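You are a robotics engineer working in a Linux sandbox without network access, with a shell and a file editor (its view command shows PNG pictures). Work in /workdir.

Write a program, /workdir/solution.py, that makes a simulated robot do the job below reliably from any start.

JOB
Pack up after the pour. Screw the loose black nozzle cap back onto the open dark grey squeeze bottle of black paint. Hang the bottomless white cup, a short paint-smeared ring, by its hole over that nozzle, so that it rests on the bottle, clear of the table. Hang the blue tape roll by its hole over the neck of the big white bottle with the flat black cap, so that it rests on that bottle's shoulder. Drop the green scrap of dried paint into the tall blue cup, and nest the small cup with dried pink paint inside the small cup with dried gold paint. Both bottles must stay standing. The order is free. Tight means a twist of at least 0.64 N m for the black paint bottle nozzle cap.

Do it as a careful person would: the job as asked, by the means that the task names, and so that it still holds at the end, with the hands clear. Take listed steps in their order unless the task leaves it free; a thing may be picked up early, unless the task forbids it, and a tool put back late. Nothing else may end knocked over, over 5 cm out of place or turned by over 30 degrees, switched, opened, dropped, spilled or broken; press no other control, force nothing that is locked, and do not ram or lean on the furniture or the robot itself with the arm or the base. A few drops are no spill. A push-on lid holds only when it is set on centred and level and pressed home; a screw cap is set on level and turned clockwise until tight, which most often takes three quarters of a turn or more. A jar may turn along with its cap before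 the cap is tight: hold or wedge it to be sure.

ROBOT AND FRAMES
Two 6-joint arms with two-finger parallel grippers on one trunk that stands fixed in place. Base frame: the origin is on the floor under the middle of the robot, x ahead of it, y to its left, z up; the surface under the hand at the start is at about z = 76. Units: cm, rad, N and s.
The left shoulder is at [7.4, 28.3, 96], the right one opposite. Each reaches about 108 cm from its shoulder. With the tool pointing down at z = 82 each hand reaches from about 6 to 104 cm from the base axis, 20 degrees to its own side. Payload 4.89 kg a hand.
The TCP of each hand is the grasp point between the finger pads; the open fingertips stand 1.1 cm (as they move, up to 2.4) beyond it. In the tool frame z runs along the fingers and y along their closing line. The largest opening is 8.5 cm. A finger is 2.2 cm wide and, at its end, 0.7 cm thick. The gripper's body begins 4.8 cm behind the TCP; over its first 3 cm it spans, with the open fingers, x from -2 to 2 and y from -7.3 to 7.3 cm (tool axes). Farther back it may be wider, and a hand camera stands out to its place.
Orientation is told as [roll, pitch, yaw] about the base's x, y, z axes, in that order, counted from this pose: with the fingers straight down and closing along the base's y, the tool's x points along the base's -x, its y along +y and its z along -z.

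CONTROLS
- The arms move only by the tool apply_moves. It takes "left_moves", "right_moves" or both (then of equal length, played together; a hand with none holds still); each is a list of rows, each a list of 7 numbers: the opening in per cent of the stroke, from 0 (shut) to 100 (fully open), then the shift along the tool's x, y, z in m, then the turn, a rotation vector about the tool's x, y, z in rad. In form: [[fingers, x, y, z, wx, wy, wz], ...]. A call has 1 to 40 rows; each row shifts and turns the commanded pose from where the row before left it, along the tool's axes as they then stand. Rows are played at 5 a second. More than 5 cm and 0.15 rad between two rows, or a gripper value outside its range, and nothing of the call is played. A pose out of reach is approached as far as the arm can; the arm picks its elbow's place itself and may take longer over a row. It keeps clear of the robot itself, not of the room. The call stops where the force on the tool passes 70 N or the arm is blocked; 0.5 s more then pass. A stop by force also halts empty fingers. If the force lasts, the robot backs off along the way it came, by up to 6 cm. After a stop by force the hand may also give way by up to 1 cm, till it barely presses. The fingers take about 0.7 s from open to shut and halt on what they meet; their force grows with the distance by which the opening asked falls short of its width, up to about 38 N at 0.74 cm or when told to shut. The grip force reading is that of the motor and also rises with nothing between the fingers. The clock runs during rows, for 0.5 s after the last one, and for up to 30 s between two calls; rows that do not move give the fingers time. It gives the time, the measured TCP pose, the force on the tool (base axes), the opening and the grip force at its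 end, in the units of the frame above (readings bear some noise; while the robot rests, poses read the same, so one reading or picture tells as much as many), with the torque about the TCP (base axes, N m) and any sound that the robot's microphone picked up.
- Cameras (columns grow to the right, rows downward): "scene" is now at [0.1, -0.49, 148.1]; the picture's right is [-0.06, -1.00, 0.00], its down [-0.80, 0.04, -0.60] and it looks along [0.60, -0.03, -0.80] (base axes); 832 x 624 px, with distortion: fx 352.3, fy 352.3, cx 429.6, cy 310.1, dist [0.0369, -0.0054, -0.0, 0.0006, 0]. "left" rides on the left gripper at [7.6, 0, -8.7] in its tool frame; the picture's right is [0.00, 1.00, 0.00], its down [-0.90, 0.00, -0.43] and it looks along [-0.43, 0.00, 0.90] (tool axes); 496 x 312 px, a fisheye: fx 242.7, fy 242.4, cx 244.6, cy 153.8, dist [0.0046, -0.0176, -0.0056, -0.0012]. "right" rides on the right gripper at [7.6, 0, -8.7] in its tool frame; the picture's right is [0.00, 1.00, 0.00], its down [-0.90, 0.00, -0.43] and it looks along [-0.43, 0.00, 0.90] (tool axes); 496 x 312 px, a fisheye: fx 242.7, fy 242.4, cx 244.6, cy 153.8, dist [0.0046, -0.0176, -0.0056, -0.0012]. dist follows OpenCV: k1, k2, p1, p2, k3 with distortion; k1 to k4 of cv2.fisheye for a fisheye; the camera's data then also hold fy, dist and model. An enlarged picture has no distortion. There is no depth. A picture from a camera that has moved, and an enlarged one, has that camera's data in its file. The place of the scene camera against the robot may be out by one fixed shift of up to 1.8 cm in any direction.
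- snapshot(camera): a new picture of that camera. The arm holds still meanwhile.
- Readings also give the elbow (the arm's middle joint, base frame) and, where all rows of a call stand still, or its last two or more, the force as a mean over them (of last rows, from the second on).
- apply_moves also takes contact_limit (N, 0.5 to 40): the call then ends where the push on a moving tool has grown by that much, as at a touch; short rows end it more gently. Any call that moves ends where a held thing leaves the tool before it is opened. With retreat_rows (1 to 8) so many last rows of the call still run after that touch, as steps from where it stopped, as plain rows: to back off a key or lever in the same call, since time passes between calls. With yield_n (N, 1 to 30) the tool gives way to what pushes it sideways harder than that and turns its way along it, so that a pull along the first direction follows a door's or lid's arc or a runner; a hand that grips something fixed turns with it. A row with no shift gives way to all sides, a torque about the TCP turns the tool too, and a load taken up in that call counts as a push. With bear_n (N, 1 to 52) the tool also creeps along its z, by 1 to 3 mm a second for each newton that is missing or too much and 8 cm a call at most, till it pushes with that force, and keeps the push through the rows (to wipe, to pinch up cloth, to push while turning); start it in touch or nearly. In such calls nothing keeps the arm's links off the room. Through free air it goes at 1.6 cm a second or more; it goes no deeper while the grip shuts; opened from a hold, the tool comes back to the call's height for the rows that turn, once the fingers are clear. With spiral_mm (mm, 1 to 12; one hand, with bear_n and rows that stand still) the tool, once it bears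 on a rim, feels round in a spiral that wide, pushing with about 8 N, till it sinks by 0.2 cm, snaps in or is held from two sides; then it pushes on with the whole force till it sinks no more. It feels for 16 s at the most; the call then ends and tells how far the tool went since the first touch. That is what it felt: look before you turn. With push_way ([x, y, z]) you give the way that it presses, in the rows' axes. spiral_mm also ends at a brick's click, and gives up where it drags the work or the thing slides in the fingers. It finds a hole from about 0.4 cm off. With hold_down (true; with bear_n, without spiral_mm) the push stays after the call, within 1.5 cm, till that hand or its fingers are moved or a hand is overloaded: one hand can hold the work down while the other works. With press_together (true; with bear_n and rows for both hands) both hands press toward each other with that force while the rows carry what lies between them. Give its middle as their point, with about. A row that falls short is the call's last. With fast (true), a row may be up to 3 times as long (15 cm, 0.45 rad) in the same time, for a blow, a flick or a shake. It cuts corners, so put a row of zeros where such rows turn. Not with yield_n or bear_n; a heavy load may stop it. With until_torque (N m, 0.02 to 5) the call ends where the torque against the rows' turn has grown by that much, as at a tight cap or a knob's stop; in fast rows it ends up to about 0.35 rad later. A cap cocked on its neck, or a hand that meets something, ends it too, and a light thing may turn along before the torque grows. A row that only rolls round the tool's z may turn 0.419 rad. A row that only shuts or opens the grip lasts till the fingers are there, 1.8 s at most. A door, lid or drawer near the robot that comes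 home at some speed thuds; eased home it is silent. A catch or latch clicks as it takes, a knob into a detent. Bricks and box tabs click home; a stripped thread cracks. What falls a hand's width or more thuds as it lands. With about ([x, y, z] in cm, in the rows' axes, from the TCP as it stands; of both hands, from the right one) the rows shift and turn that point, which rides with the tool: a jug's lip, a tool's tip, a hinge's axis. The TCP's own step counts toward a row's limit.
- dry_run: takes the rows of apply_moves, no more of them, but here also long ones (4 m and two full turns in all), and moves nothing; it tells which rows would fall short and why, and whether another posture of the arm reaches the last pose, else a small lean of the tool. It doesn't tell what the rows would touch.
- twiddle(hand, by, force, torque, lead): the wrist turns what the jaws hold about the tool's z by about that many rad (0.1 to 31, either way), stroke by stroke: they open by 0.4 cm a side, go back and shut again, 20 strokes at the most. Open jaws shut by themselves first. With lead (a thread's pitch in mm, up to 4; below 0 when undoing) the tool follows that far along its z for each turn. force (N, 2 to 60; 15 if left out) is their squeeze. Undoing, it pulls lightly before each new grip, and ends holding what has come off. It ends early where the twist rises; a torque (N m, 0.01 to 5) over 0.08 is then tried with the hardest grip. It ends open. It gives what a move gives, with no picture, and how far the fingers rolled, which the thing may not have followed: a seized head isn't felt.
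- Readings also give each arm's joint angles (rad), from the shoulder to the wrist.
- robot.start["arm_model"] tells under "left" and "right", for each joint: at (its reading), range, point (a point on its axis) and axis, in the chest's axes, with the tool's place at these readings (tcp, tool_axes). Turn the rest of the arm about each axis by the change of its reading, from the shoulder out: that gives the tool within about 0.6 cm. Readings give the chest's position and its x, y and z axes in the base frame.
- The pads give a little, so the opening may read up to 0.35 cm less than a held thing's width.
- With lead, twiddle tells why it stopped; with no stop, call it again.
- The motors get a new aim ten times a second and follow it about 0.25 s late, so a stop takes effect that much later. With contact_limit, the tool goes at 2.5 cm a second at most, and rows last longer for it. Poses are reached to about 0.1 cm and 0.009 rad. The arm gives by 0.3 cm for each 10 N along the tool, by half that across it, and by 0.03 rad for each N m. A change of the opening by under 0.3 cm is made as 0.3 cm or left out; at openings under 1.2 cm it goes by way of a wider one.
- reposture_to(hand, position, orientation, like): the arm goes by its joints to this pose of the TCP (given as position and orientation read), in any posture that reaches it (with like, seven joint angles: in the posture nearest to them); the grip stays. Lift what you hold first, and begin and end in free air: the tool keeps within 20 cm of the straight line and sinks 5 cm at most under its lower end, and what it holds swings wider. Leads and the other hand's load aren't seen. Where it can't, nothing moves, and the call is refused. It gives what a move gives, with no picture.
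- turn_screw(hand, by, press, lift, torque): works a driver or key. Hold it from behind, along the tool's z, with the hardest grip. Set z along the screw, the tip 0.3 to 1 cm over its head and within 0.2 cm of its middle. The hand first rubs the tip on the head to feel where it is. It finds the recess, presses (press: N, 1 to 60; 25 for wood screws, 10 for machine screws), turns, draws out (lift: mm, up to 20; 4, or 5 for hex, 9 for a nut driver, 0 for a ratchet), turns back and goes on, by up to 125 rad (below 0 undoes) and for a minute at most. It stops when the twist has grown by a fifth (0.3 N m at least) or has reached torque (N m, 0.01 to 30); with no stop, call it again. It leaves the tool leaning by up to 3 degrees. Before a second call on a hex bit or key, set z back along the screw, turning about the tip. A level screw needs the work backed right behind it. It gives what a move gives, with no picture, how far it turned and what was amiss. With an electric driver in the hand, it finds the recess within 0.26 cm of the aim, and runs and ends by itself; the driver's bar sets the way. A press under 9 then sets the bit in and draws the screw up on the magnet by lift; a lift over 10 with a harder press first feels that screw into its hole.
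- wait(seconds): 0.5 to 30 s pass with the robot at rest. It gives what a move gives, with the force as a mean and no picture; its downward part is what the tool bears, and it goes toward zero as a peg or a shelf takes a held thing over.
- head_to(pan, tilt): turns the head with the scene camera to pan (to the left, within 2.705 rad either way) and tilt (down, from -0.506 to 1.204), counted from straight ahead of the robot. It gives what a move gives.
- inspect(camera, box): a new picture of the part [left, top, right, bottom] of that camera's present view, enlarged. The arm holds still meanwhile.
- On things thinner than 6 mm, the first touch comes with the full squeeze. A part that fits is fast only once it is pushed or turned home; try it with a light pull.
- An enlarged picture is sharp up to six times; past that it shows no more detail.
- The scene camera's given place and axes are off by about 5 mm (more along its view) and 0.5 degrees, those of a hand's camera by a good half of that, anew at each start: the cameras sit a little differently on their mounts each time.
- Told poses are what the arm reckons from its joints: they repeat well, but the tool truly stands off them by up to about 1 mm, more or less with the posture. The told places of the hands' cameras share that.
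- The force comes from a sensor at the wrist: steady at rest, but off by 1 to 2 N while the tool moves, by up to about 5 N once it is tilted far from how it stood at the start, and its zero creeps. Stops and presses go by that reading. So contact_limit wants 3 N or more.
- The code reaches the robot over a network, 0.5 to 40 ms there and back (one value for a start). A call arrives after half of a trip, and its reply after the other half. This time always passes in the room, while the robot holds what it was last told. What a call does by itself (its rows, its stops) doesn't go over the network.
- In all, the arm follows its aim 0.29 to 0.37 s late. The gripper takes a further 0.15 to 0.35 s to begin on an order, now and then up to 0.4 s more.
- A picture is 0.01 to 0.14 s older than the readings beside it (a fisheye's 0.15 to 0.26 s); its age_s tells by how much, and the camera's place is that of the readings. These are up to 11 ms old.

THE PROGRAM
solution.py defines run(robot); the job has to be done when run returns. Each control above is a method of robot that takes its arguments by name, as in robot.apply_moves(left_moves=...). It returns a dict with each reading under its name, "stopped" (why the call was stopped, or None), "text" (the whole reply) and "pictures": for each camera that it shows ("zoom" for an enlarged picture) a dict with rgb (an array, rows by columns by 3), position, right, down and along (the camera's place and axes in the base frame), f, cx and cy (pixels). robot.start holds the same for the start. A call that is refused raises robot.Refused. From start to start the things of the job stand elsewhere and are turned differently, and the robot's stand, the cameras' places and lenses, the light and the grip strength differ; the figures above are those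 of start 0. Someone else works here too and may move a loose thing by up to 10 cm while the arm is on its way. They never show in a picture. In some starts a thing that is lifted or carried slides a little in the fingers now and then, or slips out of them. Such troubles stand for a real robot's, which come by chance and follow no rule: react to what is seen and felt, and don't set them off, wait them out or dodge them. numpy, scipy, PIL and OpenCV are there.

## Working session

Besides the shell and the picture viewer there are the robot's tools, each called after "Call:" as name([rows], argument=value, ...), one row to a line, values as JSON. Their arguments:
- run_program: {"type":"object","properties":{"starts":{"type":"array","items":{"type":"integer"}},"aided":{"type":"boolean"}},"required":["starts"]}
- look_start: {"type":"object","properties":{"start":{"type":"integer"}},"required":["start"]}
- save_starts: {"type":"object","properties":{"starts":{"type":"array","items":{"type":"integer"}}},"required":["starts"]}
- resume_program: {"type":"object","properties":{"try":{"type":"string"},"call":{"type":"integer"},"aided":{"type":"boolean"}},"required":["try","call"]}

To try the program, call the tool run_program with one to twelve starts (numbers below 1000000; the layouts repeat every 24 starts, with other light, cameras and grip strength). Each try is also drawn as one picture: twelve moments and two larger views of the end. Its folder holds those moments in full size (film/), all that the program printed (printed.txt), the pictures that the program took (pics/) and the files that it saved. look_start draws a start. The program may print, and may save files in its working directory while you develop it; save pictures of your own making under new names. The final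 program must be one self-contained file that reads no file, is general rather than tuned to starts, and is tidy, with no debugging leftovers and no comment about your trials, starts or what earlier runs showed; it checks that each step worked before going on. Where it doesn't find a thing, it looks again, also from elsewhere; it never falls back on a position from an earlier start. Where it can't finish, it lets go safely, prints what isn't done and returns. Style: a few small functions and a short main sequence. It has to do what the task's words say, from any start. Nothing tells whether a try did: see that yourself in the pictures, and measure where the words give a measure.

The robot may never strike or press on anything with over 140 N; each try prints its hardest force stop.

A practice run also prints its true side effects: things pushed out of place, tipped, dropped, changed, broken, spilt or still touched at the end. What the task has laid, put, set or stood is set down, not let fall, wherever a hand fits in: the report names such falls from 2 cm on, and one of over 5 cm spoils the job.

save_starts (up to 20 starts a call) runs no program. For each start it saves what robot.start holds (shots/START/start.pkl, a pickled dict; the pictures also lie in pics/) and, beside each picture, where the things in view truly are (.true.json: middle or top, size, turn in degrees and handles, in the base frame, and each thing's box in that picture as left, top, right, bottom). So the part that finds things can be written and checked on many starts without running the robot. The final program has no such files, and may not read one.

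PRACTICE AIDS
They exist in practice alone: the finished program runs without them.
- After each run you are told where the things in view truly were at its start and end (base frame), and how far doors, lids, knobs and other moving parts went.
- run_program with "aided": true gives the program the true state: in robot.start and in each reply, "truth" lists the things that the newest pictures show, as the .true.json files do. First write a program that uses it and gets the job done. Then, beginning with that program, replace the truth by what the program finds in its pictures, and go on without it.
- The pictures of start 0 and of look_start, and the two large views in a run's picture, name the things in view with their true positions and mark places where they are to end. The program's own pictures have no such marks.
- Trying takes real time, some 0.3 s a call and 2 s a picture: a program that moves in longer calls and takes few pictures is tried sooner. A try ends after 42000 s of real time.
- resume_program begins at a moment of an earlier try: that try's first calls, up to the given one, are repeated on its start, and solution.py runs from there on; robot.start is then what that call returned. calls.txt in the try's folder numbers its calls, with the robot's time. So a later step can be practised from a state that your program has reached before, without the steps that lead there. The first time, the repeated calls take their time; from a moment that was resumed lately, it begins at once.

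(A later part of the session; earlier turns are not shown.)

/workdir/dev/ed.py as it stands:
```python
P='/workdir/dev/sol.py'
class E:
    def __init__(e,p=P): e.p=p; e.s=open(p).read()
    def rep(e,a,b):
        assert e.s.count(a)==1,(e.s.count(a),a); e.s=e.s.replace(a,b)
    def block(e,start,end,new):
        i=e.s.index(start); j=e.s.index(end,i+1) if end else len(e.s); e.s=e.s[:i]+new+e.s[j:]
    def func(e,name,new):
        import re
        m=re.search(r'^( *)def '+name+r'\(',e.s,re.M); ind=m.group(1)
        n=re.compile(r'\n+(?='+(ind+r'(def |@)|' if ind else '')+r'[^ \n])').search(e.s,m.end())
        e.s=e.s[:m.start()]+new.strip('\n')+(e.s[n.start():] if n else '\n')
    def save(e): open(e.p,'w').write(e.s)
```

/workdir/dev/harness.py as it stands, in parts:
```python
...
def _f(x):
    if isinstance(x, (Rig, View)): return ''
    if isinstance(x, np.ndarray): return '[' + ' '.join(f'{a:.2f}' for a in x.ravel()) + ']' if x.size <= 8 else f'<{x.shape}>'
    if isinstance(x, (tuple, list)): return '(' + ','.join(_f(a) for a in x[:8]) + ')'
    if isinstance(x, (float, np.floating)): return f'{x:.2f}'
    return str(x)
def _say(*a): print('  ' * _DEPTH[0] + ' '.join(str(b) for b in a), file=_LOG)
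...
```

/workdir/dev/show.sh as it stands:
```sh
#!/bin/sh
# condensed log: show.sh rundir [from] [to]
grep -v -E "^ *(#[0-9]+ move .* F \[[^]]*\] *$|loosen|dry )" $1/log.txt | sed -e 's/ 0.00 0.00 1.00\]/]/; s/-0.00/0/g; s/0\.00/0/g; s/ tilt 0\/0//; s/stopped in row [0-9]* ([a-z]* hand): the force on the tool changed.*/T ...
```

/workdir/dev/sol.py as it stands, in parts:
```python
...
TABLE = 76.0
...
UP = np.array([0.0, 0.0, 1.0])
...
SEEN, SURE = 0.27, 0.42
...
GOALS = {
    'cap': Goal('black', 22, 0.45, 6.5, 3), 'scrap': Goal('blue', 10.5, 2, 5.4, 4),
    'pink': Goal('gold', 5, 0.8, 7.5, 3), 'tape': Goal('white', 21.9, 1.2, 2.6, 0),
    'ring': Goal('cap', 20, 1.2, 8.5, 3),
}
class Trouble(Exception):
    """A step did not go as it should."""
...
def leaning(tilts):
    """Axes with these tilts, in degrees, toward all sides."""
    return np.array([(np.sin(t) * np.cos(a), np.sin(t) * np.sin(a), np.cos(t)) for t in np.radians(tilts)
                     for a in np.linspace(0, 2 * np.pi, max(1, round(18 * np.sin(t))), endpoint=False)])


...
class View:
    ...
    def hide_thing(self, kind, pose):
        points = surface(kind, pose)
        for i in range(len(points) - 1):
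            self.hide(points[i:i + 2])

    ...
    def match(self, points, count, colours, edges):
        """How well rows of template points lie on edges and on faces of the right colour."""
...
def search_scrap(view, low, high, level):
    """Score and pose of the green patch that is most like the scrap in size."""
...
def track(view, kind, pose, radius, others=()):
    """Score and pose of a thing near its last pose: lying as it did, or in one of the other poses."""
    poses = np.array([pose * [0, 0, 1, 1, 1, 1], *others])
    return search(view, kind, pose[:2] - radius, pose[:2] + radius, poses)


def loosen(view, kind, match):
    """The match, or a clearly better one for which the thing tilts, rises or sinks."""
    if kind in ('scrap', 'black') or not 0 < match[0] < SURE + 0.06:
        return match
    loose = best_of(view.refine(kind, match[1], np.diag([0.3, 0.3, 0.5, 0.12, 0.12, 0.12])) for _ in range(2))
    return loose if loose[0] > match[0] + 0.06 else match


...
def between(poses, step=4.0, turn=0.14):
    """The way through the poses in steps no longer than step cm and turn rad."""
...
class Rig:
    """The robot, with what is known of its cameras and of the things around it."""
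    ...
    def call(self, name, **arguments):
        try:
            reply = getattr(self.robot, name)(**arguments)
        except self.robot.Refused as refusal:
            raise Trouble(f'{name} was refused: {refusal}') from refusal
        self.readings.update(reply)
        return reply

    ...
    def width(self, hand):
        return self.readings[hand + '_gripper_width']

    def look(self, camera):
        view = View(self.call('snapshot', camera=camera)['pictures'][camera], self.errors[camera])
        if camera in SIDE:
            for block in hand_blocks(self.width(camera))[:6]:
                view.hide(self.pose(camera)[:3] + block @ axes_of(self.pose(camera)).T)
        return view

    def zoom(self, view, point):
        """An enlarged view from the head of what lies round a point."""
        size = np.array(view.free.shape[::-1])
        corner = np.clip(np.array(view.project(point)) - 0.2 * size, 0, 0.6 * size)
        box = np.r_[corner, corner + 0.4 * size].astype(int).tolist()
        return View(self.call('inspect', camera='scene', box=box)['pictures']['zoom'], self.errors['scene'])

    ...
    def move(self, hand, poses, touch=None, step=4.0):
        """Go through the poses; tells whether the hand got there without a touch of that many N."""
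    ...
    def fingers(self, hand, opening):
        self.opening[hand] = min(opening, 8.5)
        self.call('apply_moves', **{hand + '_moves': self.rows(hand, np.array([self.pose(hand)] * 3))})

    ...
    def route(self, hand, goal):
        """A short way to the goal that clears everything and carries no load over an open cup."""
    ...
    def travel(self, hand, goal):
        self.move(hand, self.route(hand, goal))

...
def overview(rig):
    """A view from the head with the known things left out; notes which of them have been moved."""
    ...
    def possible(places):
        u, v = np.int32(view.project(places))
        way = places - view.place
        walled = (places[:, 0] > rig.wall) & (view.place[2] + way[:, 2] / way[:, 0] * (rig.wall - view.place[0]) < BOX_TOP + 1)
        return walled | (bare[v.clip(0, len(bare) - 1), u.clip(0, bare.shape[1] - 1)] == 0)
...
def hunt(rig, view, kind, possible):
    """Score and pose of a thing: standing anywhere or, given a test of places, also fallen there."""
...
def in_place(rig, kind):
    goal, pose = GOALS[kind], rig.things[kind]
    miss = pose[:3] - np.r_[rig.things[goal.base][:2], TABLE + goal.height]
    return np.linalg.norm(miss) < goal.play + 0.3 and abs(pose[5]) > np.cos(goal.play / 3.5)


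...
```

```bash
cd /workdir && sh dev/show.sh runs/017_start4 1 900 | sed -n '/^bring (cap/,/^bring (ring/p' | cut -c1-150 | head -210
```

```text
bring (cap) #19 t=40
  survey ((cap)) #19 t=40
    hunt cap (0.63,[48.99 28.12 78.20]) ERR [-0.01 0.12 -0.10]
  screw_on () #20 t=40
    approach (black,(right),(-65,-55)) #20 t=40
      choose (right,[49.28 0.02 88.54 0 -1.13 0]) room [2.54] wall 62.42
      track black 1 (0.51,[50.11 0.01 86.40]) ERR [0.11 0.01 0]
      track black 1 (0.49,[49.77 0.02 86.40]) ERR [-0.23 0.02 0]
      track black 1 (0.40,[49.74 -0.03 86.40]) ERR [-0.26 -0.03 0]
      track black 11 (0.37,[49.77 0.01 86.40]) ERR [-0.23 0.01 0]
      -> right
    #29 fingers right [49.01 -0.12 88.54 -0.02 -1.14 0.01] w 7.42 35.5 F [-0.2, -1.5, 4.2] 
    pick (cap,(left),(0)) #29 t=60
      approach (cap,(left),(0)) #29 t=60
        choose (left,[48.99 28.12 78.28 0 0 0]) room [1.92] wall 62.42
        track cap 1 (0.59,[49.10 27.94 78.20]) ERR [0.10 -0.06 -0.10]
        track cap 1 (0.59,[49.02 28.08 78.20]) ERR [0.02 0.08 -0.10]
        track cap 1 (0.46,[49.08 28.05 78.20]) ERR [0.08 0.05 -0.10]
        -> left
      #38 fingers left [49.16 28.01 78.35 0 0.01 0] w 5.08 35.2 F [-0.3, 0.0, -0.1] 
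      -> left
    deliver (left) #39 t=74
      choose (left,[49.79 -0.11 98.15 0 0.01 -0.52]) room [7.71] wall 62.42
      see_load (left) #41 t=78
        held [0.05 0.03 0.21 0.01 0 -1.00] ERR [0.06 -0.04 -0.18]
      track black 1 (0.49,[50.04 -0.09 86.40]) ERR [0.04 0.01 0]
      #45 move left [50.10 -0.16 98.20 0 0.01 -0.53] w 5.08 35.9 F [0.0, -0.4, -0.1] TOUCH
      let_go (left,6.50) #45 t=85
        #46 fingers left [49.99 -0.13 98.19 0 0.01 -0.53] w 6.57 0.0 F [0.0, 0.4, 0.3] 
    #50 screw_on left [50.04 -0.05 97.88 0 -0.02 -0.58] w 7.52 0.0 F [-0.3, -0.1, 0.0] the twist at the wrist rose to the torque asked for fingers rol
    #51 fingers left [50.04 -0.05 97.88 0 -0.02 -0.58] w 8.51 0.1 F [-0.2, 0.1, 0.1] 
    #54 fingers right [48.98 -0.12 88.53 -0.02 -1.13 0.02] w 8.51 0.0 F [0.2, -2.0, 2.8] 
  arrived (cap) #56 t=139
    track cap 0.45 (0.54,[50.42 -0.11 98.00]) ERR [-0.18 -0.01 0.10]
    -> True
  -> True
bring (scrap) #58 t=139
  survey ((scrap)) #58 t=139
    hunt scrap (0.59,[38.82 12.30 76.65 1.00 0.04 0]) ERR [-0.08 0.40 0.05] tilt 90/0
  pick (scrap) #59 t=139
    approach (scrap,(left,right),(-45,-37,-30,-22,-15,0,15,30)) #59 t=139
      choose (left,[38.82 12.30 78.37 0 0 -1.53]) room [2.34] wall 62.42
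      track scrap 1 (0.58,[39.12 12.06 76.65 1.00 0.07 0]) ERR [0.22 0.16 0.05] tilt 90/0
      track scrap 1 (0.57,[39.04 12.15 76.65 1.00 0.08 0]) ERR [0.14 0.25 0.05] tilt 90/0
      track scrap 1 (0.57,[39.02 12.22 76.65 1.00 0.08 0]) ERR [0.12 0.32 0.05] tilt 90/0
      -> left
    #68 fingers left [39.03 12.20 78.47 0 0 -1.53] w 4.16 6.5 F [0.0, 0.4, 3.1] 
    -> left
  deliver (left) #69 t=154
    choose (left,[52.02 15.12 88.32 0 0 -0.26]) room [4.44] wall 62.42
    see_load (left) #71 t=157
      track scrap 1 (0.55,[55.88 14.01 94.50 0.19 0.98 0]) ERR [-0.32 0.11 0] tilt 90/0
      held [0.02 -0.02 1.82 0.07 1.00 0] ERR [-0.32 0.11 0] tilt 90/0
    track blue 1 (0.70,[52.04 15.06 81.50]) ERR [0.04 0.06 0]
    let_go (left,5.40) #75 t=164
      #76 fingers left [52.05 15.06 88.32 0 0 -0.26] w 5.41 0.0 F [0.2, -0.2, -0.1] 
  arrived (scrap) #77 t=167
    -> True
  -> True
bring (pink) #81 t=175
  survey ((pink)) #81 t=175
    hunt pink (0.53,[39.11 -7.93 78.97]) ERR [0.11 0.07 -0.03]
  pick (pink) #83 t=178
    approach (pink,(left,right),(-45,-37,-30,-22,-15,0,15,30)) #83 t=178
      choose (right,[39.11 -7.93 82.94 0 0 0.52]) room [4.27] wall 62.42
      track pink 1 (0.62,[39.05 -7.79 78.97]) ERR [0.05 0.21 -0.03]
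      track pink 1 (0.63,[38.99 -7.99 78.97]) ERR [-0.01 0.01 -0.03]
      track pink 1 (0.62,[39.05 -7.95 78.97]) ERR [0.05 0.05 -0.03]
      -> right
    #92 fingers right [39.05 -7.93 83.03 0 0 0.53] w 5.91 9.9 F [-0.2, -0.7, 3.2] 
    -> right
  deliver (right) #93 t=193
    choose (right,[39.03 -21.87 85.05 0 0 0.26]) room [3.53] wall 62.42
    see_load (right) #95 t=196
      held [-0.01 0.01 4.21 0 -0.01 -1.00] ERR [0.12 0.08 -0.23]
    track gold 1 (0.73,[38.97 -22.07 78.97]) ERR [-0.03 -0.07 -0.03]
    let_go (right,7.50) #99 t=202
      #100 fingers right [38.93 -22.08 85.22 0 0 0.26] w 7.52 0.1 F [0.1, 0.1, 0.4] 
  arrived (pink) #101 t=205
    track pink 0.8 (0.44,[37.87 -21.43 81.00]) ERR [-1.03 0.67 -0.10]
    -> False
  pick (pink) #104 t=208
    approach (pink,(left,right),(-45,-37,-30,-22,-15,0,15,30)) #104 t=208
      choose (right,[37.87 -21.43 84.97 0 0 0.26]) room [4.46] wall 62.42
      track pink 1 (0.56,[38.80 -21.82 81.00]) ERR [-0.10 0.28 -0.10]
      track pink 1 (0.60,[38.90 -22.11 81.00]) ERR [0 -0.01 -0.10]
      track pink 1 (0.53,[38.96 -22.02 81.00]) ERR [0.06 0.08 -0.10]
      -> right
    #113 fingers right [38.95 -22.03 84.96 0 0 0.26] w 5.91 9.6 F [0.0, 0.0, 0.3] 
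    -> right
  deliver (right) #114 t=223
    choose (right,[38.96 -22.07 84.96 0 0 0.26]) room [3.69] wall 62.42
    see_load (right) #116 t=225
      held [0.03 -0.04 4.12 0 0 -1.00] ERR [0.10 0.03 -0.22]
    track gold 1 (0.76,[38.84 -22.11 78.97]) ERR [0.04 -0.01 -0.03]
    let_go (right,7.50) #120 t=231
      #121 fingers right [38.88 -22.08 85.15 0 0 0.26] w 7.52 0.0 F [0.5, -0.1, 0.8] 
  arrived (pink) #122 t=234
    track pink 0.8 (0.48,[37.42 -21.24 81.00]) ERR [-1.38 0.86 -0.10]
    -> False
  pick (pink) #125 t=238
    approach (pink,(left,right),(-45,-37,-30,-22,-15,0,15,30)) #125 t=238
      choose (right,[37.42 -21.24 84.97 0 0 0.26]) room [4.83] wall 62.42
      track pink 1 (0.56,[38.86 -21.93 81.00]) ERR [0.06 0.17 -0.10]
      choose (right,[38.86 -21.93 84.97 0 0 0.26]) room [3.70] wall 62.42
      track pink 1 (0.60,[38.57 -21.99 81.00]) ERR [-0.23 0.11 -0.10]
      track pink 1 (0.59,[38.83 -22.09 81.00]) ERR [0.03 0.01 -0.10]
      track pink 1 (0.54,[38.80 -22.11 81.00]) ERR [0 -0.01 -0.10]
      -> right
    #138 fingers right [38.82 -22.10 84.99 0 0 0.26] w 5.87 8.8 F [0.1, 0.1, 0.6] 
    -> right
  deliver (right) #139 t=255
    choose (right,[38.85 -22.08 84.99 0 0 0.26]) room [3.80] wall 62.42
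    see_load (right) #141 t=257
      held [-0.06 -0.09 4.24 0 0.01 -1.00] ERR [0.14 -0.07 -0.28] tilt 1/1
    track gold 1 (0.72,[38.76 -22.20 78.97]) ERR [0.06 -0.10 -0.03]
    let_go (right,7.50) #145 t=263
      #146 fingers right [38.66 -22.14 85.20 0 0.01 0.26] w 7.49 0.0 F [-0.2, 0.2, 0.0] 
  arrived (pink) #147 t=266
    track pink 0.8 (0.31,[37.99 -22.05 81.00]) ERR [-0.51 0.15 -0.10]
    track pink 2 (0.55,[39.58 -22.73 81.70 -0.55 0.33 0.77]) ERR [1.08 -0.53 0.60] tilt 40/0
    -> False
  pick (pink) #150 t=269
    approach (pink,(left,right),(-45,-37,-30,-22,-15,0,15,30)) #150 t=269
      choose (right,[37.42 -21.46 84.78 0 -0.65 -0.53]) room [6.58] wall 62.42
      track pink 1.5 (0.40,[38.58 -22.19 80.99]) ERR [0.08 0.01 -0.11]
      choose (right,[38.58 -22.19 84.96 0 0 0.26]) room [4.05] wall 62.42
      track pink 1 (0.56,[38.62 -22.08 80.99]) ERR [0.12 0.12 -0.11]
      track pink 1 (0.58,[38.60 -22.15 80.99]) ERR [0.10 0.05 -0.11]
      track pink 1 (0.53,[38.54 -22.14 80.99]) ERR [0.04 0.06 -0.11]
      -> right
    #163 fingers right [38.57 -22.22 85.05 0 -0.01 0.26] w 5.87 8.2 F [-0.1, 0.0, 0.3] 
    -> right
  deliver (right) #164 t=290
    choose (right,[38.79 -22.29 85.06 0 -0.01 0.26]) room [3.90] wall 62.42
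    see_load (right) #166 t=291
      held [-0.09 -0.01 4.30 0 -0.01 -1.00] ERR [0.16 0.02 -0.23] tilt 1/1
    track gold 1 (0.72,[38.48 -22.22 78.97]) ERR [-0.02 -0.02 -0.03]
    let_go (right,7.50) #170 t=297
      #171 fingers right [38.42 -22.25 85.36 0 0 0.26] w 7.49 0.0 F [0.2, 0.2, 0.6] 
  arrived (pink) #172 t=301
    track pink 0.8 (0.45,[37.37 -21.59 81.00]) ERR [-1.03 0.61 -0.10] tilt 0/1
    -> False
  pick (pink) #175 t=304
    approach (pink,(left,right),(-45,-37,-30,-22,-15,0,15,30)) #175 t=304
      choose (right,[37.37 -21.59 84.97 0 0 0.26]) room [4.97] wall 62.42
      track pink 1 (0.57,[38.42 -22.02 81.00]) ERR [0.02 0.18 -0.10] tilt 0/1
      track pink 1 (0.62,[38.41 -22.21 81.00]) ERR [0.01 -0.01 -0.10] tilt 0/1
      track pink 1 (0.52,[38.40 -22.28 81.00]) ERR [0 -0.08 -0.10] tilt 0/1
      -> right
    #184 fingers right [38.41 -22.25 84.94 0 -0.01 0.26] w 5.87 7.1 F [0.3, 0.4, 0.6] 
    -> right
  deliver (right) #185 t=318
    choose (right,[38.49 -22.20 84.94 0 -0.01 0.26]) room [4.21] wall 62.42
    see_load (right) #187 t=320
      held [-0.04 -0.04 4.17 -0.01 0 -1.00] ERR [0.12 -0.02 -0.22] tilt 0/1
    track gold 1 (0.70,[38.36 -22.26 78.97]) ERR [-0.04 -0.06 -0.03]
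    let_go (right,7.50) #191 t=326
      #192 fingers right [38.31 -22.20 85.21 0 0 0.26] w 7.49 0.1 F [0.3, 0.2, 0.5] 
  arrived (pink) #193 t=329
    track pink 0.8 (0.51,[37.29 -21.56 81.00]) ERR [-1.01 0.64 -0.10]
    -> False
  pick (pink) #196 t=332
    approach (pink,(left,right),(-45,-37,-30,-22,-15,0,15,30)) #196 t=332
      choose (right,[37.29 -21.56 84.97 0 0 0.26]) room [5.05] wall 62.42
      track pink 1 (0.57,[38.41 -22.01 81.00]) ERR [0.11 0.19 -0.10]
      choose (right,[38.41 -22.01 84.97 0 0 0.26]) room [4.15] wall 62.42
      track pink 1 (0.55,[38.35 -22.16 81.00]) ERR [0.05 0.04 -0.10]
      track pink 1 (0.56,[38.34 -22.20 81.00]) ERR [0.04 0 -0.10]
      track pink 1 (0.53,[38.32 -22.23 81.00]) ERR [0.02 -0.03 -0.10]
      -> right
    #209 fingers right [38.36 -22.22 84.96 -0.01 0 0.26] w 5.87 7.3 F [-0.3, 0.2, 0.3] 
    -> right
  deliver (right) #210 t=349
    choose (right,[38.41 -22.27 84.96 0 0 0.26]) room [4.23] wall 62.42
    see_load (right) #212 t=350
      held [0.04 -0.01 4.11 0 -0.01 -1.00] ERR [0.05 -0.04 -0.18] tilt 1/1
    track gold 1 (0.71,[38.33 -22.31 78.97]) ERR [0.03 -0.11 -0.03]
    let_go (right,7.50) #216 t=356
      #217 fingers right [38.42 -22.29 85.12 0 0 0.26] w 7.49 0.0 F [0.0, 0.3, 0.2] 
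  arrived (pink) #218 t=360
    track pink 0.8 (0.44,[37.30 -21.59 81.00]) ERR [-1.00 0.71 -0.10] tilt 0/1
    -> False
  pick (pink) #221 t=363
    approach (pink,(left,right),(-45,-37,-30,-22,-15,0,15,30)) #221 t=363
      choose (right,[37.30 -21.59 84.97 0 0 0.26]) room [5.05] wall 62.42
      track pink 1 (0.58,[38.36 -22.05 81.00]) ERR [0.06 0.25 -0.10] tilt 0/1
      track pink 1 (0.55,[38.37 -22.31 81.00]) ERR [0.07 -0.01 -0.10] tilt 0/1
      track pink 1 (0.50,[38.30 -22.32 81.00]) ERR [0 -0.02 -0.10] tilt 0/1
      -> right
    #230 fingers right [38.31 -22.35 84.93 -0.01 0 0.26] w 5.87 6.8 F [0.0, -0.1, 0.1] 
    -> right
  deliver (right) #231 t=377
    choose (right,[38.34 -22.36 84.93 0 0 0.26]) room [4.27] wall 62.42
    see_load (right) #233 t=379
      held [-0.10 0 4.15 0.01 -0.02 -1.00] ERR [0.08 0.03 -0.22] tilt 1/2
    track gold 1 (0.70,[38.28 -22.34 78.97]) ERR [-0.02 -0.04 -0.03]
    let_go (right,7.50) #237 t=385
      #238 fingers right [38.24 -22.34 85.20 0 0 0.26] w 7.49 0.0 F [0.0, 0.0, 0.3] 
  arrived (pink) #239 t=388
    track pink 0.8 (0.46,[38.42 -22.34 81.00]) ERR [0.22 -0.04 -0.10] tilt 0/1
    -> True
  -> True
bring (tape) #242 t=391
  survey ((tape)) #242 t=391
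    hunt tape (0.62,[45.02 -36.79 77.22]) ERR [0.02 0.21 0.02]
  pick (tape) #243 t=391
    approach (tape,(left,right),(-45,-37,-30,-22,-15,0,15,30)) #243 t=391
      choose (right,[43.80 -41.33 79.58 0 0 -0.26]) room [10.55] wall 62.42
      track tape 1 (0.67,[44.94 -37.00 77.22]) ERR [-0.06 0 0.02]
```

```bash
cd /workdir && ls runs | tr '\n' ' '; echo; grep -l "left the tool" runs/*/*.txt; grep -h "left the tool" runs/*/printed.txt runs/*/log.txt | cut -c1-260; head -30 runs/017_start3/calls.txt | cut -c1-200; du -sh runs; df -h . | tail -1
```

```text
003_start0 004_start0 005_start0 006_start0 007_start0 008_start1 009_start1 009_start2 009_start4 010_start1 010_start2 010_start3 010_start4 010_start5 010_start6 011_start10 011_start11 011_start12 011_start13 011_start14 011_start15 011_start16 011_start17 011_start23 011_start7 011_start8 011_start9 012_start0 013_start0 014_start0 015_start0 016_start1 016_start2 016_start3 016_start4 016_start5 016_start6 017_start1 017_start3 017_start4 017_start7 017_start8 017_start9 
runs/007_start0/printed.txt
runs/009_start1/printed.txt
runs/009_start2/printed.txt
runs/009_start4/printed.txt
runs/010_start6/printed.txt
runs/010_start6/verbose.txt
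runs/011_start11/log.txt
runs/011_start11/verbose.txt
runs/011_start14/log.txt
runs/011_start14/verbose.txt
runs/011_start7/log.txt
runs/011_start7/verbose.txt
runs/017_start3/log.txt
runs/017_start3/printed.txt
STOP stopped in row 3 (left hand): the held thing left the tool; the commanded pose is now the measured one
across 0.35 1.5 | closed 1.52 6.6 [-1.2, -1.0, 6.6] stopped in row 1 (left hand): the force on the tool passed its limit at 70 N (the readings | up 0.4 0.0 stopped in row 1 (left hand): the held thing left the tool;  [38.7, 26.6, 76.6] -16.0 0
across 0.5 1.5 | closed 1.47 0.0 [0.8, -0.5, 1.5] stopped in row 2 (left hand): the held thing left the tool; the commanded pose is now the  | up 1.47 0.1  [33.8, 16.7, 76.6] -13.0 0
along 0.3 4.2 | closed 4.65 13.3 [0.3, 0.1, 0.5] stopped in row 2 (left hand): the held thing left the tool; the commanded pose is now the  | up 3.99 0.1  [38.8, 12.0, 80.7] 1.0 11
   STOP closing stopped in row 2 (left hand): the held thing left the tool; the commanded pose is now the measured o
   STOP 204.7 stopped in row 2 (left hand): the held thing left the tool; the commanded pose is now the measured o [84.99, 9.88, 94.94]
Trouble with the scrap: stopped in row 3 (left hand): the held thing left the tool; the commanded pose is now the measured one.
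   STOP 204.5 stopped in row 7 (left hand): the held thing left the tool; the commanded pose is now the measured o [50.21, 0.09, 107.13]
   STOP 35.6 stopped in row 4 (left hand): the held thing left the tool; the commanded pose is now the measured o [39.42, 25.65, 109.0]
   STOP 104.8 stopped in row 2 (left hand): the held thing left the tool; the commanded pose is now the measured o [38.84, 16.89, 81.18]
   STOP 127.0 stopped in row 2 (left hand): the held thing left the tool; the commanded pose is now the measured o [38.92, 16.96, 81.88]
    #70 move left [29.12 26.88 82.08 0.00 0.27 -1.52] w 3.92 0.1 F [0.5, 1.4, -0.4] stopped in row 3 (left hand): the held thing left the tool;  stops so far: 1, the hardest at 70 N stopped in row 3 (left hand): the held thing left the tool; the commanded pose
    !! pick Trouble('stopped in row 3 (left hand): the held thing left the tool; the commanded pose is now the measured one')
1 1.1 s head_to
2 3.1 s apply_moves
3 6.9 s apply_moves
4 7.0 s snapshot
5 7.9 s snapshot
6 11.4 s apply_moves
7 11.4 s snapshot
8 14.9 s apply_moves
9 14.9 s snapshot
10 18.4 s apply_moves
11 18.4 s snapshot
12 21.9 s apply_moves
13 26.6 s apply_moves
14 26.6 s snapshot
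15 30.1 s apply_moves
16 30.1 s snapshot
17 33.6 s apply_moves
18 33.6 s snapshot
19 38.3 s apply_moves
20 44.1 s snapshot
21 44.7 s dry_run
22 50.4 s apply_moves
23 50.4 s snapshot
24 53.8 s apply_moves
25 53.8 s snapshot
26 56.0 s apply_moves
27 56.0 s snapshot
28 57.0 s apply_moves
29 59.2 s apply_moves
30 59.3 s dry_run
2.3G	runs
/dev/vda        252G  3.8G   78G   5% /
```

```bash
cd /workdir && cat > /tmp/e1.py <<'EOF'
import sys; sys.path.insert(0,'/workdir/dev')
from ed import E
e=E()
e.rep("SEEN, SURE = 0.27, 0.42","SEEN, LIKELY, SURE = 0.27, 0.35, 0.42")
e.rep("PITCHES = (","CUPS = ('blue', 'gold', 'pink')\nPITCHES = (")
e.rep("kind in ('blue', 'gold', 'pink') else","kind in CUPS else")
e.rep("[..., 2].min() + 0.15 - lowest, 0)","[..., 2].min() + 0.28 - lowest, 0)")
e.rep("max(match[0] + 0.03, SURE - 0.06)","max(match[0] + 0.03, LIKELY)")
e.rep("if score > (SURE + SEEN) / 2:","if score > LIKELY:")
e.rep("""            if scores[kind] < SURE:
                score, pose = hunt(rig, view, kind, possible)
                if score > scores[kind]:
                    scores[kind], rig.things[kind] = score + 0.05, pose
                    view.hide_thing(kind, pose)
        if min(scores.values()) >= SURE:
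""","""            if scores[kind] < LIKELY:
                score, pose = hunt(rig, view, kind, possible)
                if score > scores[kind]:
                    scores[kind], rig.things[kind] = score, pose
                    view.hide_thing(kind, pose)
        if min(scores.values()) >= LIKELY:
""")
e.rep("""    poses = poses[possible(poses[:, :3]) | (np.arange(len(poses)) == 0)] if possible else poses
""","""    poses = poses[possible(poses[:, :3])] if possible else poses
    if not len(poses):
        return 0, None
""")
e.func('arrived','''
def arrived(rig, kind):
    """Look whether a thing is where it belongs, in a cup from above; if it sits askew there, note how."""
    goal = GOALS[kind]
    rig.things.pop(kind, None)
    view = overview(rig)
    middle = np.r_[rig.things[goal.base][:2], TABLE + goal.height]
    if goal.base in CUPS:
        hand = 'left' if middle[1] > 0 else 'right'
        rig.opening[hand] = 8.5
        rig.travel(hand, np.r_[middle + [goal.ahead + 2, 0, 14], 0, 0, 0])
        view = rig.look(hand)
    else:
        view = rig.zoom(view, middle)
    if kind == 'scrap':
        return search_scrap(view, middle[:2], middle[:2], TABLE + 1.2)[0] > SEEN / 2
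    score, pose = track(view, kind, np.r_[middle, UP], goal.play)
    if score < LIKELY:
        askew = [(0, 0, middle[2] + rise, *axis) for rise in (0.7, 2, 3.3) for axis in leaning((20, 40, 60))]
        askew = loosen(view, kind, track(view, kind, np.r_[middle, UP], 2, askew))
        score, pose = askew if askew[0] > score + 0.1 else (score, pose)
    if score > SEEN:
        rig.things[kind] = pose
    return score > SEEN and in_place(rig, kind)
''')
e.save()
EOF
python3 /tmp/e1.py
cat > dev/drops.py <<'EOF'

# ---- forced drops (practice only)
_DROP = set(DROPKINDS); _DR = []
_travel0 = Rig.travel
def _travel(self, hand, goal):
    kind = self.loads[hand][0] if hand in self.loads else None
    if kind in _DROP and sys._getframe(1).f_code.co_name == 'deliver':
        if not _DR: _DR.append(np.random.default_rng(int(self.robot.start['pictures']['scene']['rgb'].astype(int).sum()) + DROPSEED))
        _DROP.discard(kind)
        way = between([self.pose(hand), *self.route(hand, goal)], 2)
        n = int(_DR[0].integers(1, len(way)))
        self.move(hand, list(way[1:n + 1]))
        was = self.opening[hand]
        self.fingers(hand, self.width(hand) + 1.5); self.call('wait', seconds=0.6); self.fingers(hand, was)
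        _say('FORCED DROP', kind, n, len(way), _f(self.pose(hand)))
        raise Trouble('forced drop')
    return _travel0(self, hand, goal)
Rig.travel = _travel
EOF
cat > dev/build.sh <<'EOF'
#!/bin/sh
# build.sh [kinds to drop, comma separated] [seed]
cd /workdir
cat dev/sol.py dev/harness.py > solution.py
if [ -n "$1" ]; then echo "DROPKINDS = '$1'.split(','); DROPSEED = ${2:-0}" >> solution.py; cat dev/drops.py >> solution.py; fi
python3 -m py_compile solution.py
EOF
sh dev/build.sh cap,scrap,pink,tape,ring; tail -25 solution.py | head -8
```

```text
_run0 = run
def run(robot):
    t0, c0 = time.time(), time.process_time()
    try: _run0(robot)
    except Exception: traceback.print_exc(file=_LOG); raise
    finally: _say('real', round(time.time() - t0), 'cpu', round(time.process_time() - c0), 'robot', _RIG[0].readings['time'])
DROPKINDS = 'cap,scrap,pink,tape,ring'.split(','); DROPSEED = 0
```

Call:
run_program(starts=[10,11,12,13], aided=true)

```text
start 10: the program ran to its end; ended at 928 s after 603 calls; force stops 1, the hardest at 70 N; side effects: none; picture: runs/018_start10/film.png
truly, at the start (base frame, cm): black paint bottle middle [50.0, 5.0, 86.4], turned -90.0 degrees; bottomless plastic cup middle [95.0, 5.0, 86.8], turned -90.0 degrees; masking tape middle [45.0, -32.0, 77.2], turned -90.0 degrees; bottle of titanium white acrylic middle [52.0, -15.0, 88.4], turned -90.0 degrees; dried paint skin middle [38.9, 16.9, 76.6], turned 0.0 degrees; blue rinsing cup middle [52.0, 20.0, 81.5], turned -90.0 degrees; used cup with dried pink paint middle [39.0, -3.0, 79.0], turned -90.0 degrees; used cup with dried gold paint middle [39.0, -17.0, 79.0], turned -90.0 degrees; titanium white acrylic cap middle [52.0, -15.0, 100.3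], turned -90.0 degrees
truly, at the end (base frame, cm): black paint bottle middle [50.0, 5.1, 86.4], turned -89.0 degrees; bottomless plastic cup middle [95.0, 5.0, 86.8], turned -90.0 degrees; masking tape middle [51.3, -15.9, 97.7], turned -65.0 degrees; bottle of titanium white acrylic middle [52.0, -15.0, 88.4], turned -90.0 degrees; dried paint skin middle [50.2, 13.1, 76.6], turned 39.0 degrees; blue rinsing cup middle [52.1, 20.1, 81.5], turned -87.0 degrees; used cup with dried pink paint middle [38.5, -17.7, 81.1], turned -120.0 degrees; used cup with dried gold paint middle [38.5, -17.7, 79.0], turned -92.0 degrees; black paint bottle nozzle cap middle [47.0, 35.9, 78.3], turned -180.0 degrees; titanium white acrylic cap middle [52.0, -15.0, 100.4], turned -90.0 degrees
Trouble with the cap: forced drop.
Trouble with the scrap: the fingers missed the scrap.
Trouble with the scrap: stopped in row 3 (left hand): the held thing left the tool; the commanded pose is now the measured one.
Trouble with the scrap: stopped in row 3 (left hand): the held thing left the tool; the commanded pose is now the measured one.
Trouble with the scrap: forced drop.
Trouble with the scrap: no hand has room or reach.
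Trouble with the scrap: no hand has room or reach.
Trouble with the scrap: no hand has room or reach.
Trouble with the pink: forced drop.
Trouble with the tape: forced drop.
Trouble with the tape: could not get round the tape.
Trouble with the tape: could not get round the tape.
Trouble with the tape: could not get round the tape.
Trouble with the tape: could not get round the tape.
Trouble with the tape: could not get round the tape.
Trouble with the tape: could not get round the tape.
Not done: cap, scrap, tape, ring

start 11: the program ran to its end; ended at 783 s after 458 calls; force stops 2, the hardest at 76 N; side effects: open cup tipped; picture: runs/018_start11/film.png
truly, at the start (base frame, cm): black paint bottle middle [50.0, 0.0, 86.4], turned -90.0 degrees; bottomless plastic cup middle [95.0, 0.0, 86.8], turned -90.0 degrees; masking tape middle [45.0, -37.0, 77.2], turned -90.0 degrees; bottle of titanium white acrylic middle [52.0, -20.0, 88.4], turned -90.0 degrees; dried paint skin middle [38.9, 11.9, 76.6], turned 0.0 degrees; blue rinsing cup middle [52.0, 15.0, 81.5], turned -90.0 degrees; used cup with dried pink paint middle [39.0, -8.0, 79.0], turned -90.0 degrees; used cup with dried gold paint middle [39.0, -22.0, 79.0], turned -90.0 degrees; titanium white acrylic cap middle [52.0, -20.0, 100.3], turned -90.0 degrees
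truly, at the end (base frame, cm): black paint bottle middle [50.4, 0.0, 86.4], turned -103.0 degrees; bottomless plastic cup middle [48.0, -14.0, 78.9], turned -47.0 degrees; masking tape middle [52.1, -20.0, 98.1], turned 131.0 degrees; bottle of titanium white acrylic middle [52.0, -20.0, 88.4], turned -90.0 degrees; blue rinsing cup middle [52.0, 15.0, 81.5], turned -91.0 degrees; used cup with dried pink paint middle [38.9, -22.2, 81.1], turned 143.0 degrees; used cup with dried gold paint middle [38.9, -22.2, 79.0], turned -89.0 degrees; titanium white acrylic cap middle [52.0, -20.0, 100.3], turned -90.0 degrees
truly, parts that move: paint spinner turns from 0 (shut) to 360 (open) degrees: -0 at the start, -0 to -0 on the way, -0 at the end
Trouble with the cap: forced drop.
Trouble with the cap: lost sight of the cap.
Trouble with the scrap: forced drop.
Trouble with the scrap: the scrap is not seen in the fingers.
Trouble with the pink: forced drop.
Trouble with the tape: forced drop.
Trouble with the ring: stopped in row 7 (left hand): the held thing left the tool; the commanded pose is now the measured one.
Trouble with the ring: stopped in row 20 (left hand): the held thing left the tool; the commanded pose is now the measured one.
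Trouble with the ring: the fingers missed the ring.
Trouble with the ring: no hand has room or reach.
Trouble with the ring: no hand has room or reach.
Trouble with the ring: no hand has room or reach.
Trouble with the ring: no hand has room or reach.
Not done: ring

start 12: the program crashed; ended at 451 s after 257 calls; force stops 1, the hardest at 70 N; side effects: used pink tipped; black bottle/cap on the floor; picture: runs/018_start12/film.png
truly, at the start (base frame, cm): black paint bottle middle [50.0, 10.0, 86.4], turned -90.0 degrees; bottomless plastic cup middle [95.0, 10.0, 86.8], turned -90.0 degrees; masking tape middle [45.0, -27.0, 77.2], turned -90.0 degrees; bottle of titanium white acrylic middle [52.0, -10.0, 88.4], turned -90.0 degrees; dried paint skin middle [38.9, 21.9, 76.6], turned 0.0 degrees; blue rinsing cup middle [52.0, 25.0, 81.5], turned -90.0 degrees; used cup with dried pink paint middle [39.0, 2.0, 79.0], turned -90.0 degrees; used cup with dried gold paint middle [39.0, -12.0, 79.0], turned -90.0 degrees; titanium white acrylic cap middle [52.0, -10.0, 100.3], turned -90.0 degrees
truly, at the end (base frame, cm): black paint bottle middle [50.0, 10.1, 86.4], turned -90.0 degrees; bottomless plastic cup middle [95.0, 10.0, 86.8], turned -90.0 degrees; masking tape middle [45.0, -27.0, 77.2], turned -90.0 degrees; bottle of titanium white acrylic middle [52.0, -10.0, 88.4], turned -90.0 degrees; dried paint skin middle [52.7, 24.0, 77.0], turned 97.0 degrees; blue rinsing cup middle [52.3, 24.2, 81.5], turned -92.0 degrees; used cup with dried pink paint middle [36.2, -20.5, 2.6], turned -167.0 degrees; used cup with dried gold paint middle [39.0, -12.0, 79.0], turned -90.0 degrees; titanium white acrylic cap middle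 [52.0, -10.0, 100.3], turned -90.0 degrees; white mixing cup middle [70.0, -56.0, 80.8], turned -90.0 degrees
truly, parts that move: paint spinner turns from 0 (shut) to 360 (open) degrees: -0 at the start, -0 to -0 on the way, -0 at the end
left hand): the held thing left the tool; the commanded pose is now the measured one.
Trouble with the scrap: forced drop.
Trouble with the pink: forced drop.
Trouble with the pink: lost sight of the pink.
Giving up: the right hand fell short.
Traceback (most recent call last):
  File "solution.py", line 871, in bring
    shift(rig, kind)
    ~~~~~^^^^^^^^^^^
  File "solution.py", line 857, in shift
    hand = pick(rig, kind)
  File "solution.py", line 917, in g
    try: r = fn(*a, **k)
             ~~^^^^^^^^^
  File "solution.py", line 696, in pick
    hand = approach(rig, kind, hands, pitches)
  File "solution.py", line 917, in g
    try: r = fn(*a, **k)
             ~~^^^^^^^^^
  File "solution.py", line 690, in approach
    raise Trouble(f'lost sight of the {kind}')
<run_path>.Trouble: lost sight of the pink

During handling of the above exception, another exception occurred:

Traceback (most recent call last):
  File "solution.py", line 887, in run
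    if GOALS[kind].base not in undone and bring(rig, kind):
                                          ~~~~~^^^^^^^^^^^
  File "solution.py", line 917, in g
    try: r = fn(*a, **k)
             ~~^^^^^^^^^
  File "solution.py", line 874, in bring
    free_hands(rig)
    ~~~~~~~~~~^^^^^
  File "solution.py", line 917, in g
    try: r = fn(*a, **k)
             ~~^^^^^^^^^
  File "solution.py", line 799, in free_hands
    rig.move(hand, [backed(rig.pose(hand), 8)], 5, 0.5)
    ~~~~~~~~^^^^^^^^^^^^^^^^^^^^^^^^^^^^^^^^^^^^^^^^^^^
  File "solution.py", line 451, in move
    raise Trouble(f'the {hand} hand fell short')
<run_path>.Trouble: the right hand fell short

During handling of the above exception, another exception occurred:

Traceback (most recent call last):
  File "solution.py", line 957, in run
    try: _run0(robot)
         ~~~~~^^^^^^^
  File "solution.py", line 892, in run
    free_hands(rig)
    ~~~~~~~~~~^^^^^
  File "solution.py", line 917, in g
    try: r = fn(*a, **k)
             ~~^^^^^^^^^
  File "solution.py", line 799, in free_hands
    rig.move(hand, [backed(rig.pose(hand), 8)], 5, 0.5)
    ~~~~~~~~^^^^^^^^^^^^^^^^^^^^^^^^^^^^^^^^^^^^^^^^^^^
  File "solution.py", line 451, in move
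    raise Trouble(f'the {hand} hand fell short')
<run_path>.Trouble: the right hand fell short

start 13: the program ran to its end; ended at 603 s after 338 calls; force stops 0; side effects: used pink tipped; open cup was dropped, not set down; picture: runs/018_start13/film.png
truly, at the start (base frame, cm): black paint bottle middle [45.0, 0.0, 86.4], turned -90.0 degrees; bottomless plastic cup middle [90.0, 0.0, 86.8], turned -90.0 degrees; masking tape middle [40.0, -37.0, 77.2], turned -90.0 degrees; bottle of titanium white acrylic middle [47.0, -20.0, 88.4], turned -90.0 degrees; dried paint skin middle [33.9, 11.9, 76.6], turned 0.0 degrees; blue rinsing cup middle [47.0, 15.0, 81.5], turned -90.0 degrees; used cup with dried pink paint middle [34.0, -8.0, 79.0], turned -90.0 degrees; used cup with dried gold paint middle [34.0, -22.0, 79.0], turned -90.0 degrees; titanium white acrylic cap middle [47.0, -20.0, 100.3], turned -90.0 degrees
truly, at the end (base frame, cm): black paint bottle middle [44.8, 0.2, 86.4], turned -100.0 degrees; bottomless plastic cup middle [44.8, 0.2, 96.1], turned -104.0 degrees; masking tape middle [43.9, -38.0, 81.6], turned 97.0 degrees; bottle of titanium white acrylic middle [47.0, -20.0, 88.4], turned -90.0 degrees; dried paint skin middle [47.5, 14.4, 77.4], turned 34.0 degrees; blue rinsing cup middle [46.8, 15.0, 81.5], turned -90.0 degrees; used cup with dried pink paint middle [52.8, -24.2, 78.6], turned -49.0 degrees; used cup with dried gold paint middle [33.3, -21.6, 79.0], turned -93.0 degrees; titanium white acrylic cap middle [47.0, -20.0, 100.3], turned -90.0 degrees; white mixing cup middle [65.0, -66.0, 80.8], turned -90.0 degrees
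truly, parts that move: paint spinner turns from 0 (shut) to 360 (open) degrees: -0 at the start, -0 to -0 on the way, -0 at the end
Trouble with the cap: forced drop.
Trouble with the scrap: forced drop.
Trouble with the pink: forced drop.
Trouble with the pink: the fingers missed the pink.
Trouble with the pink: the fingers missed the pink.
Trouble with the pink: the fingers missed the pink.
Trouble with the pink: lost sight of the pink.
Trouble with the pink: the fingers missed the pink.
Trouble with the pink: the fingers missed the pink.
Trouble with the tape: forced drop.
Trouble with the ring: forced drop.
Not done: pink, tape
```

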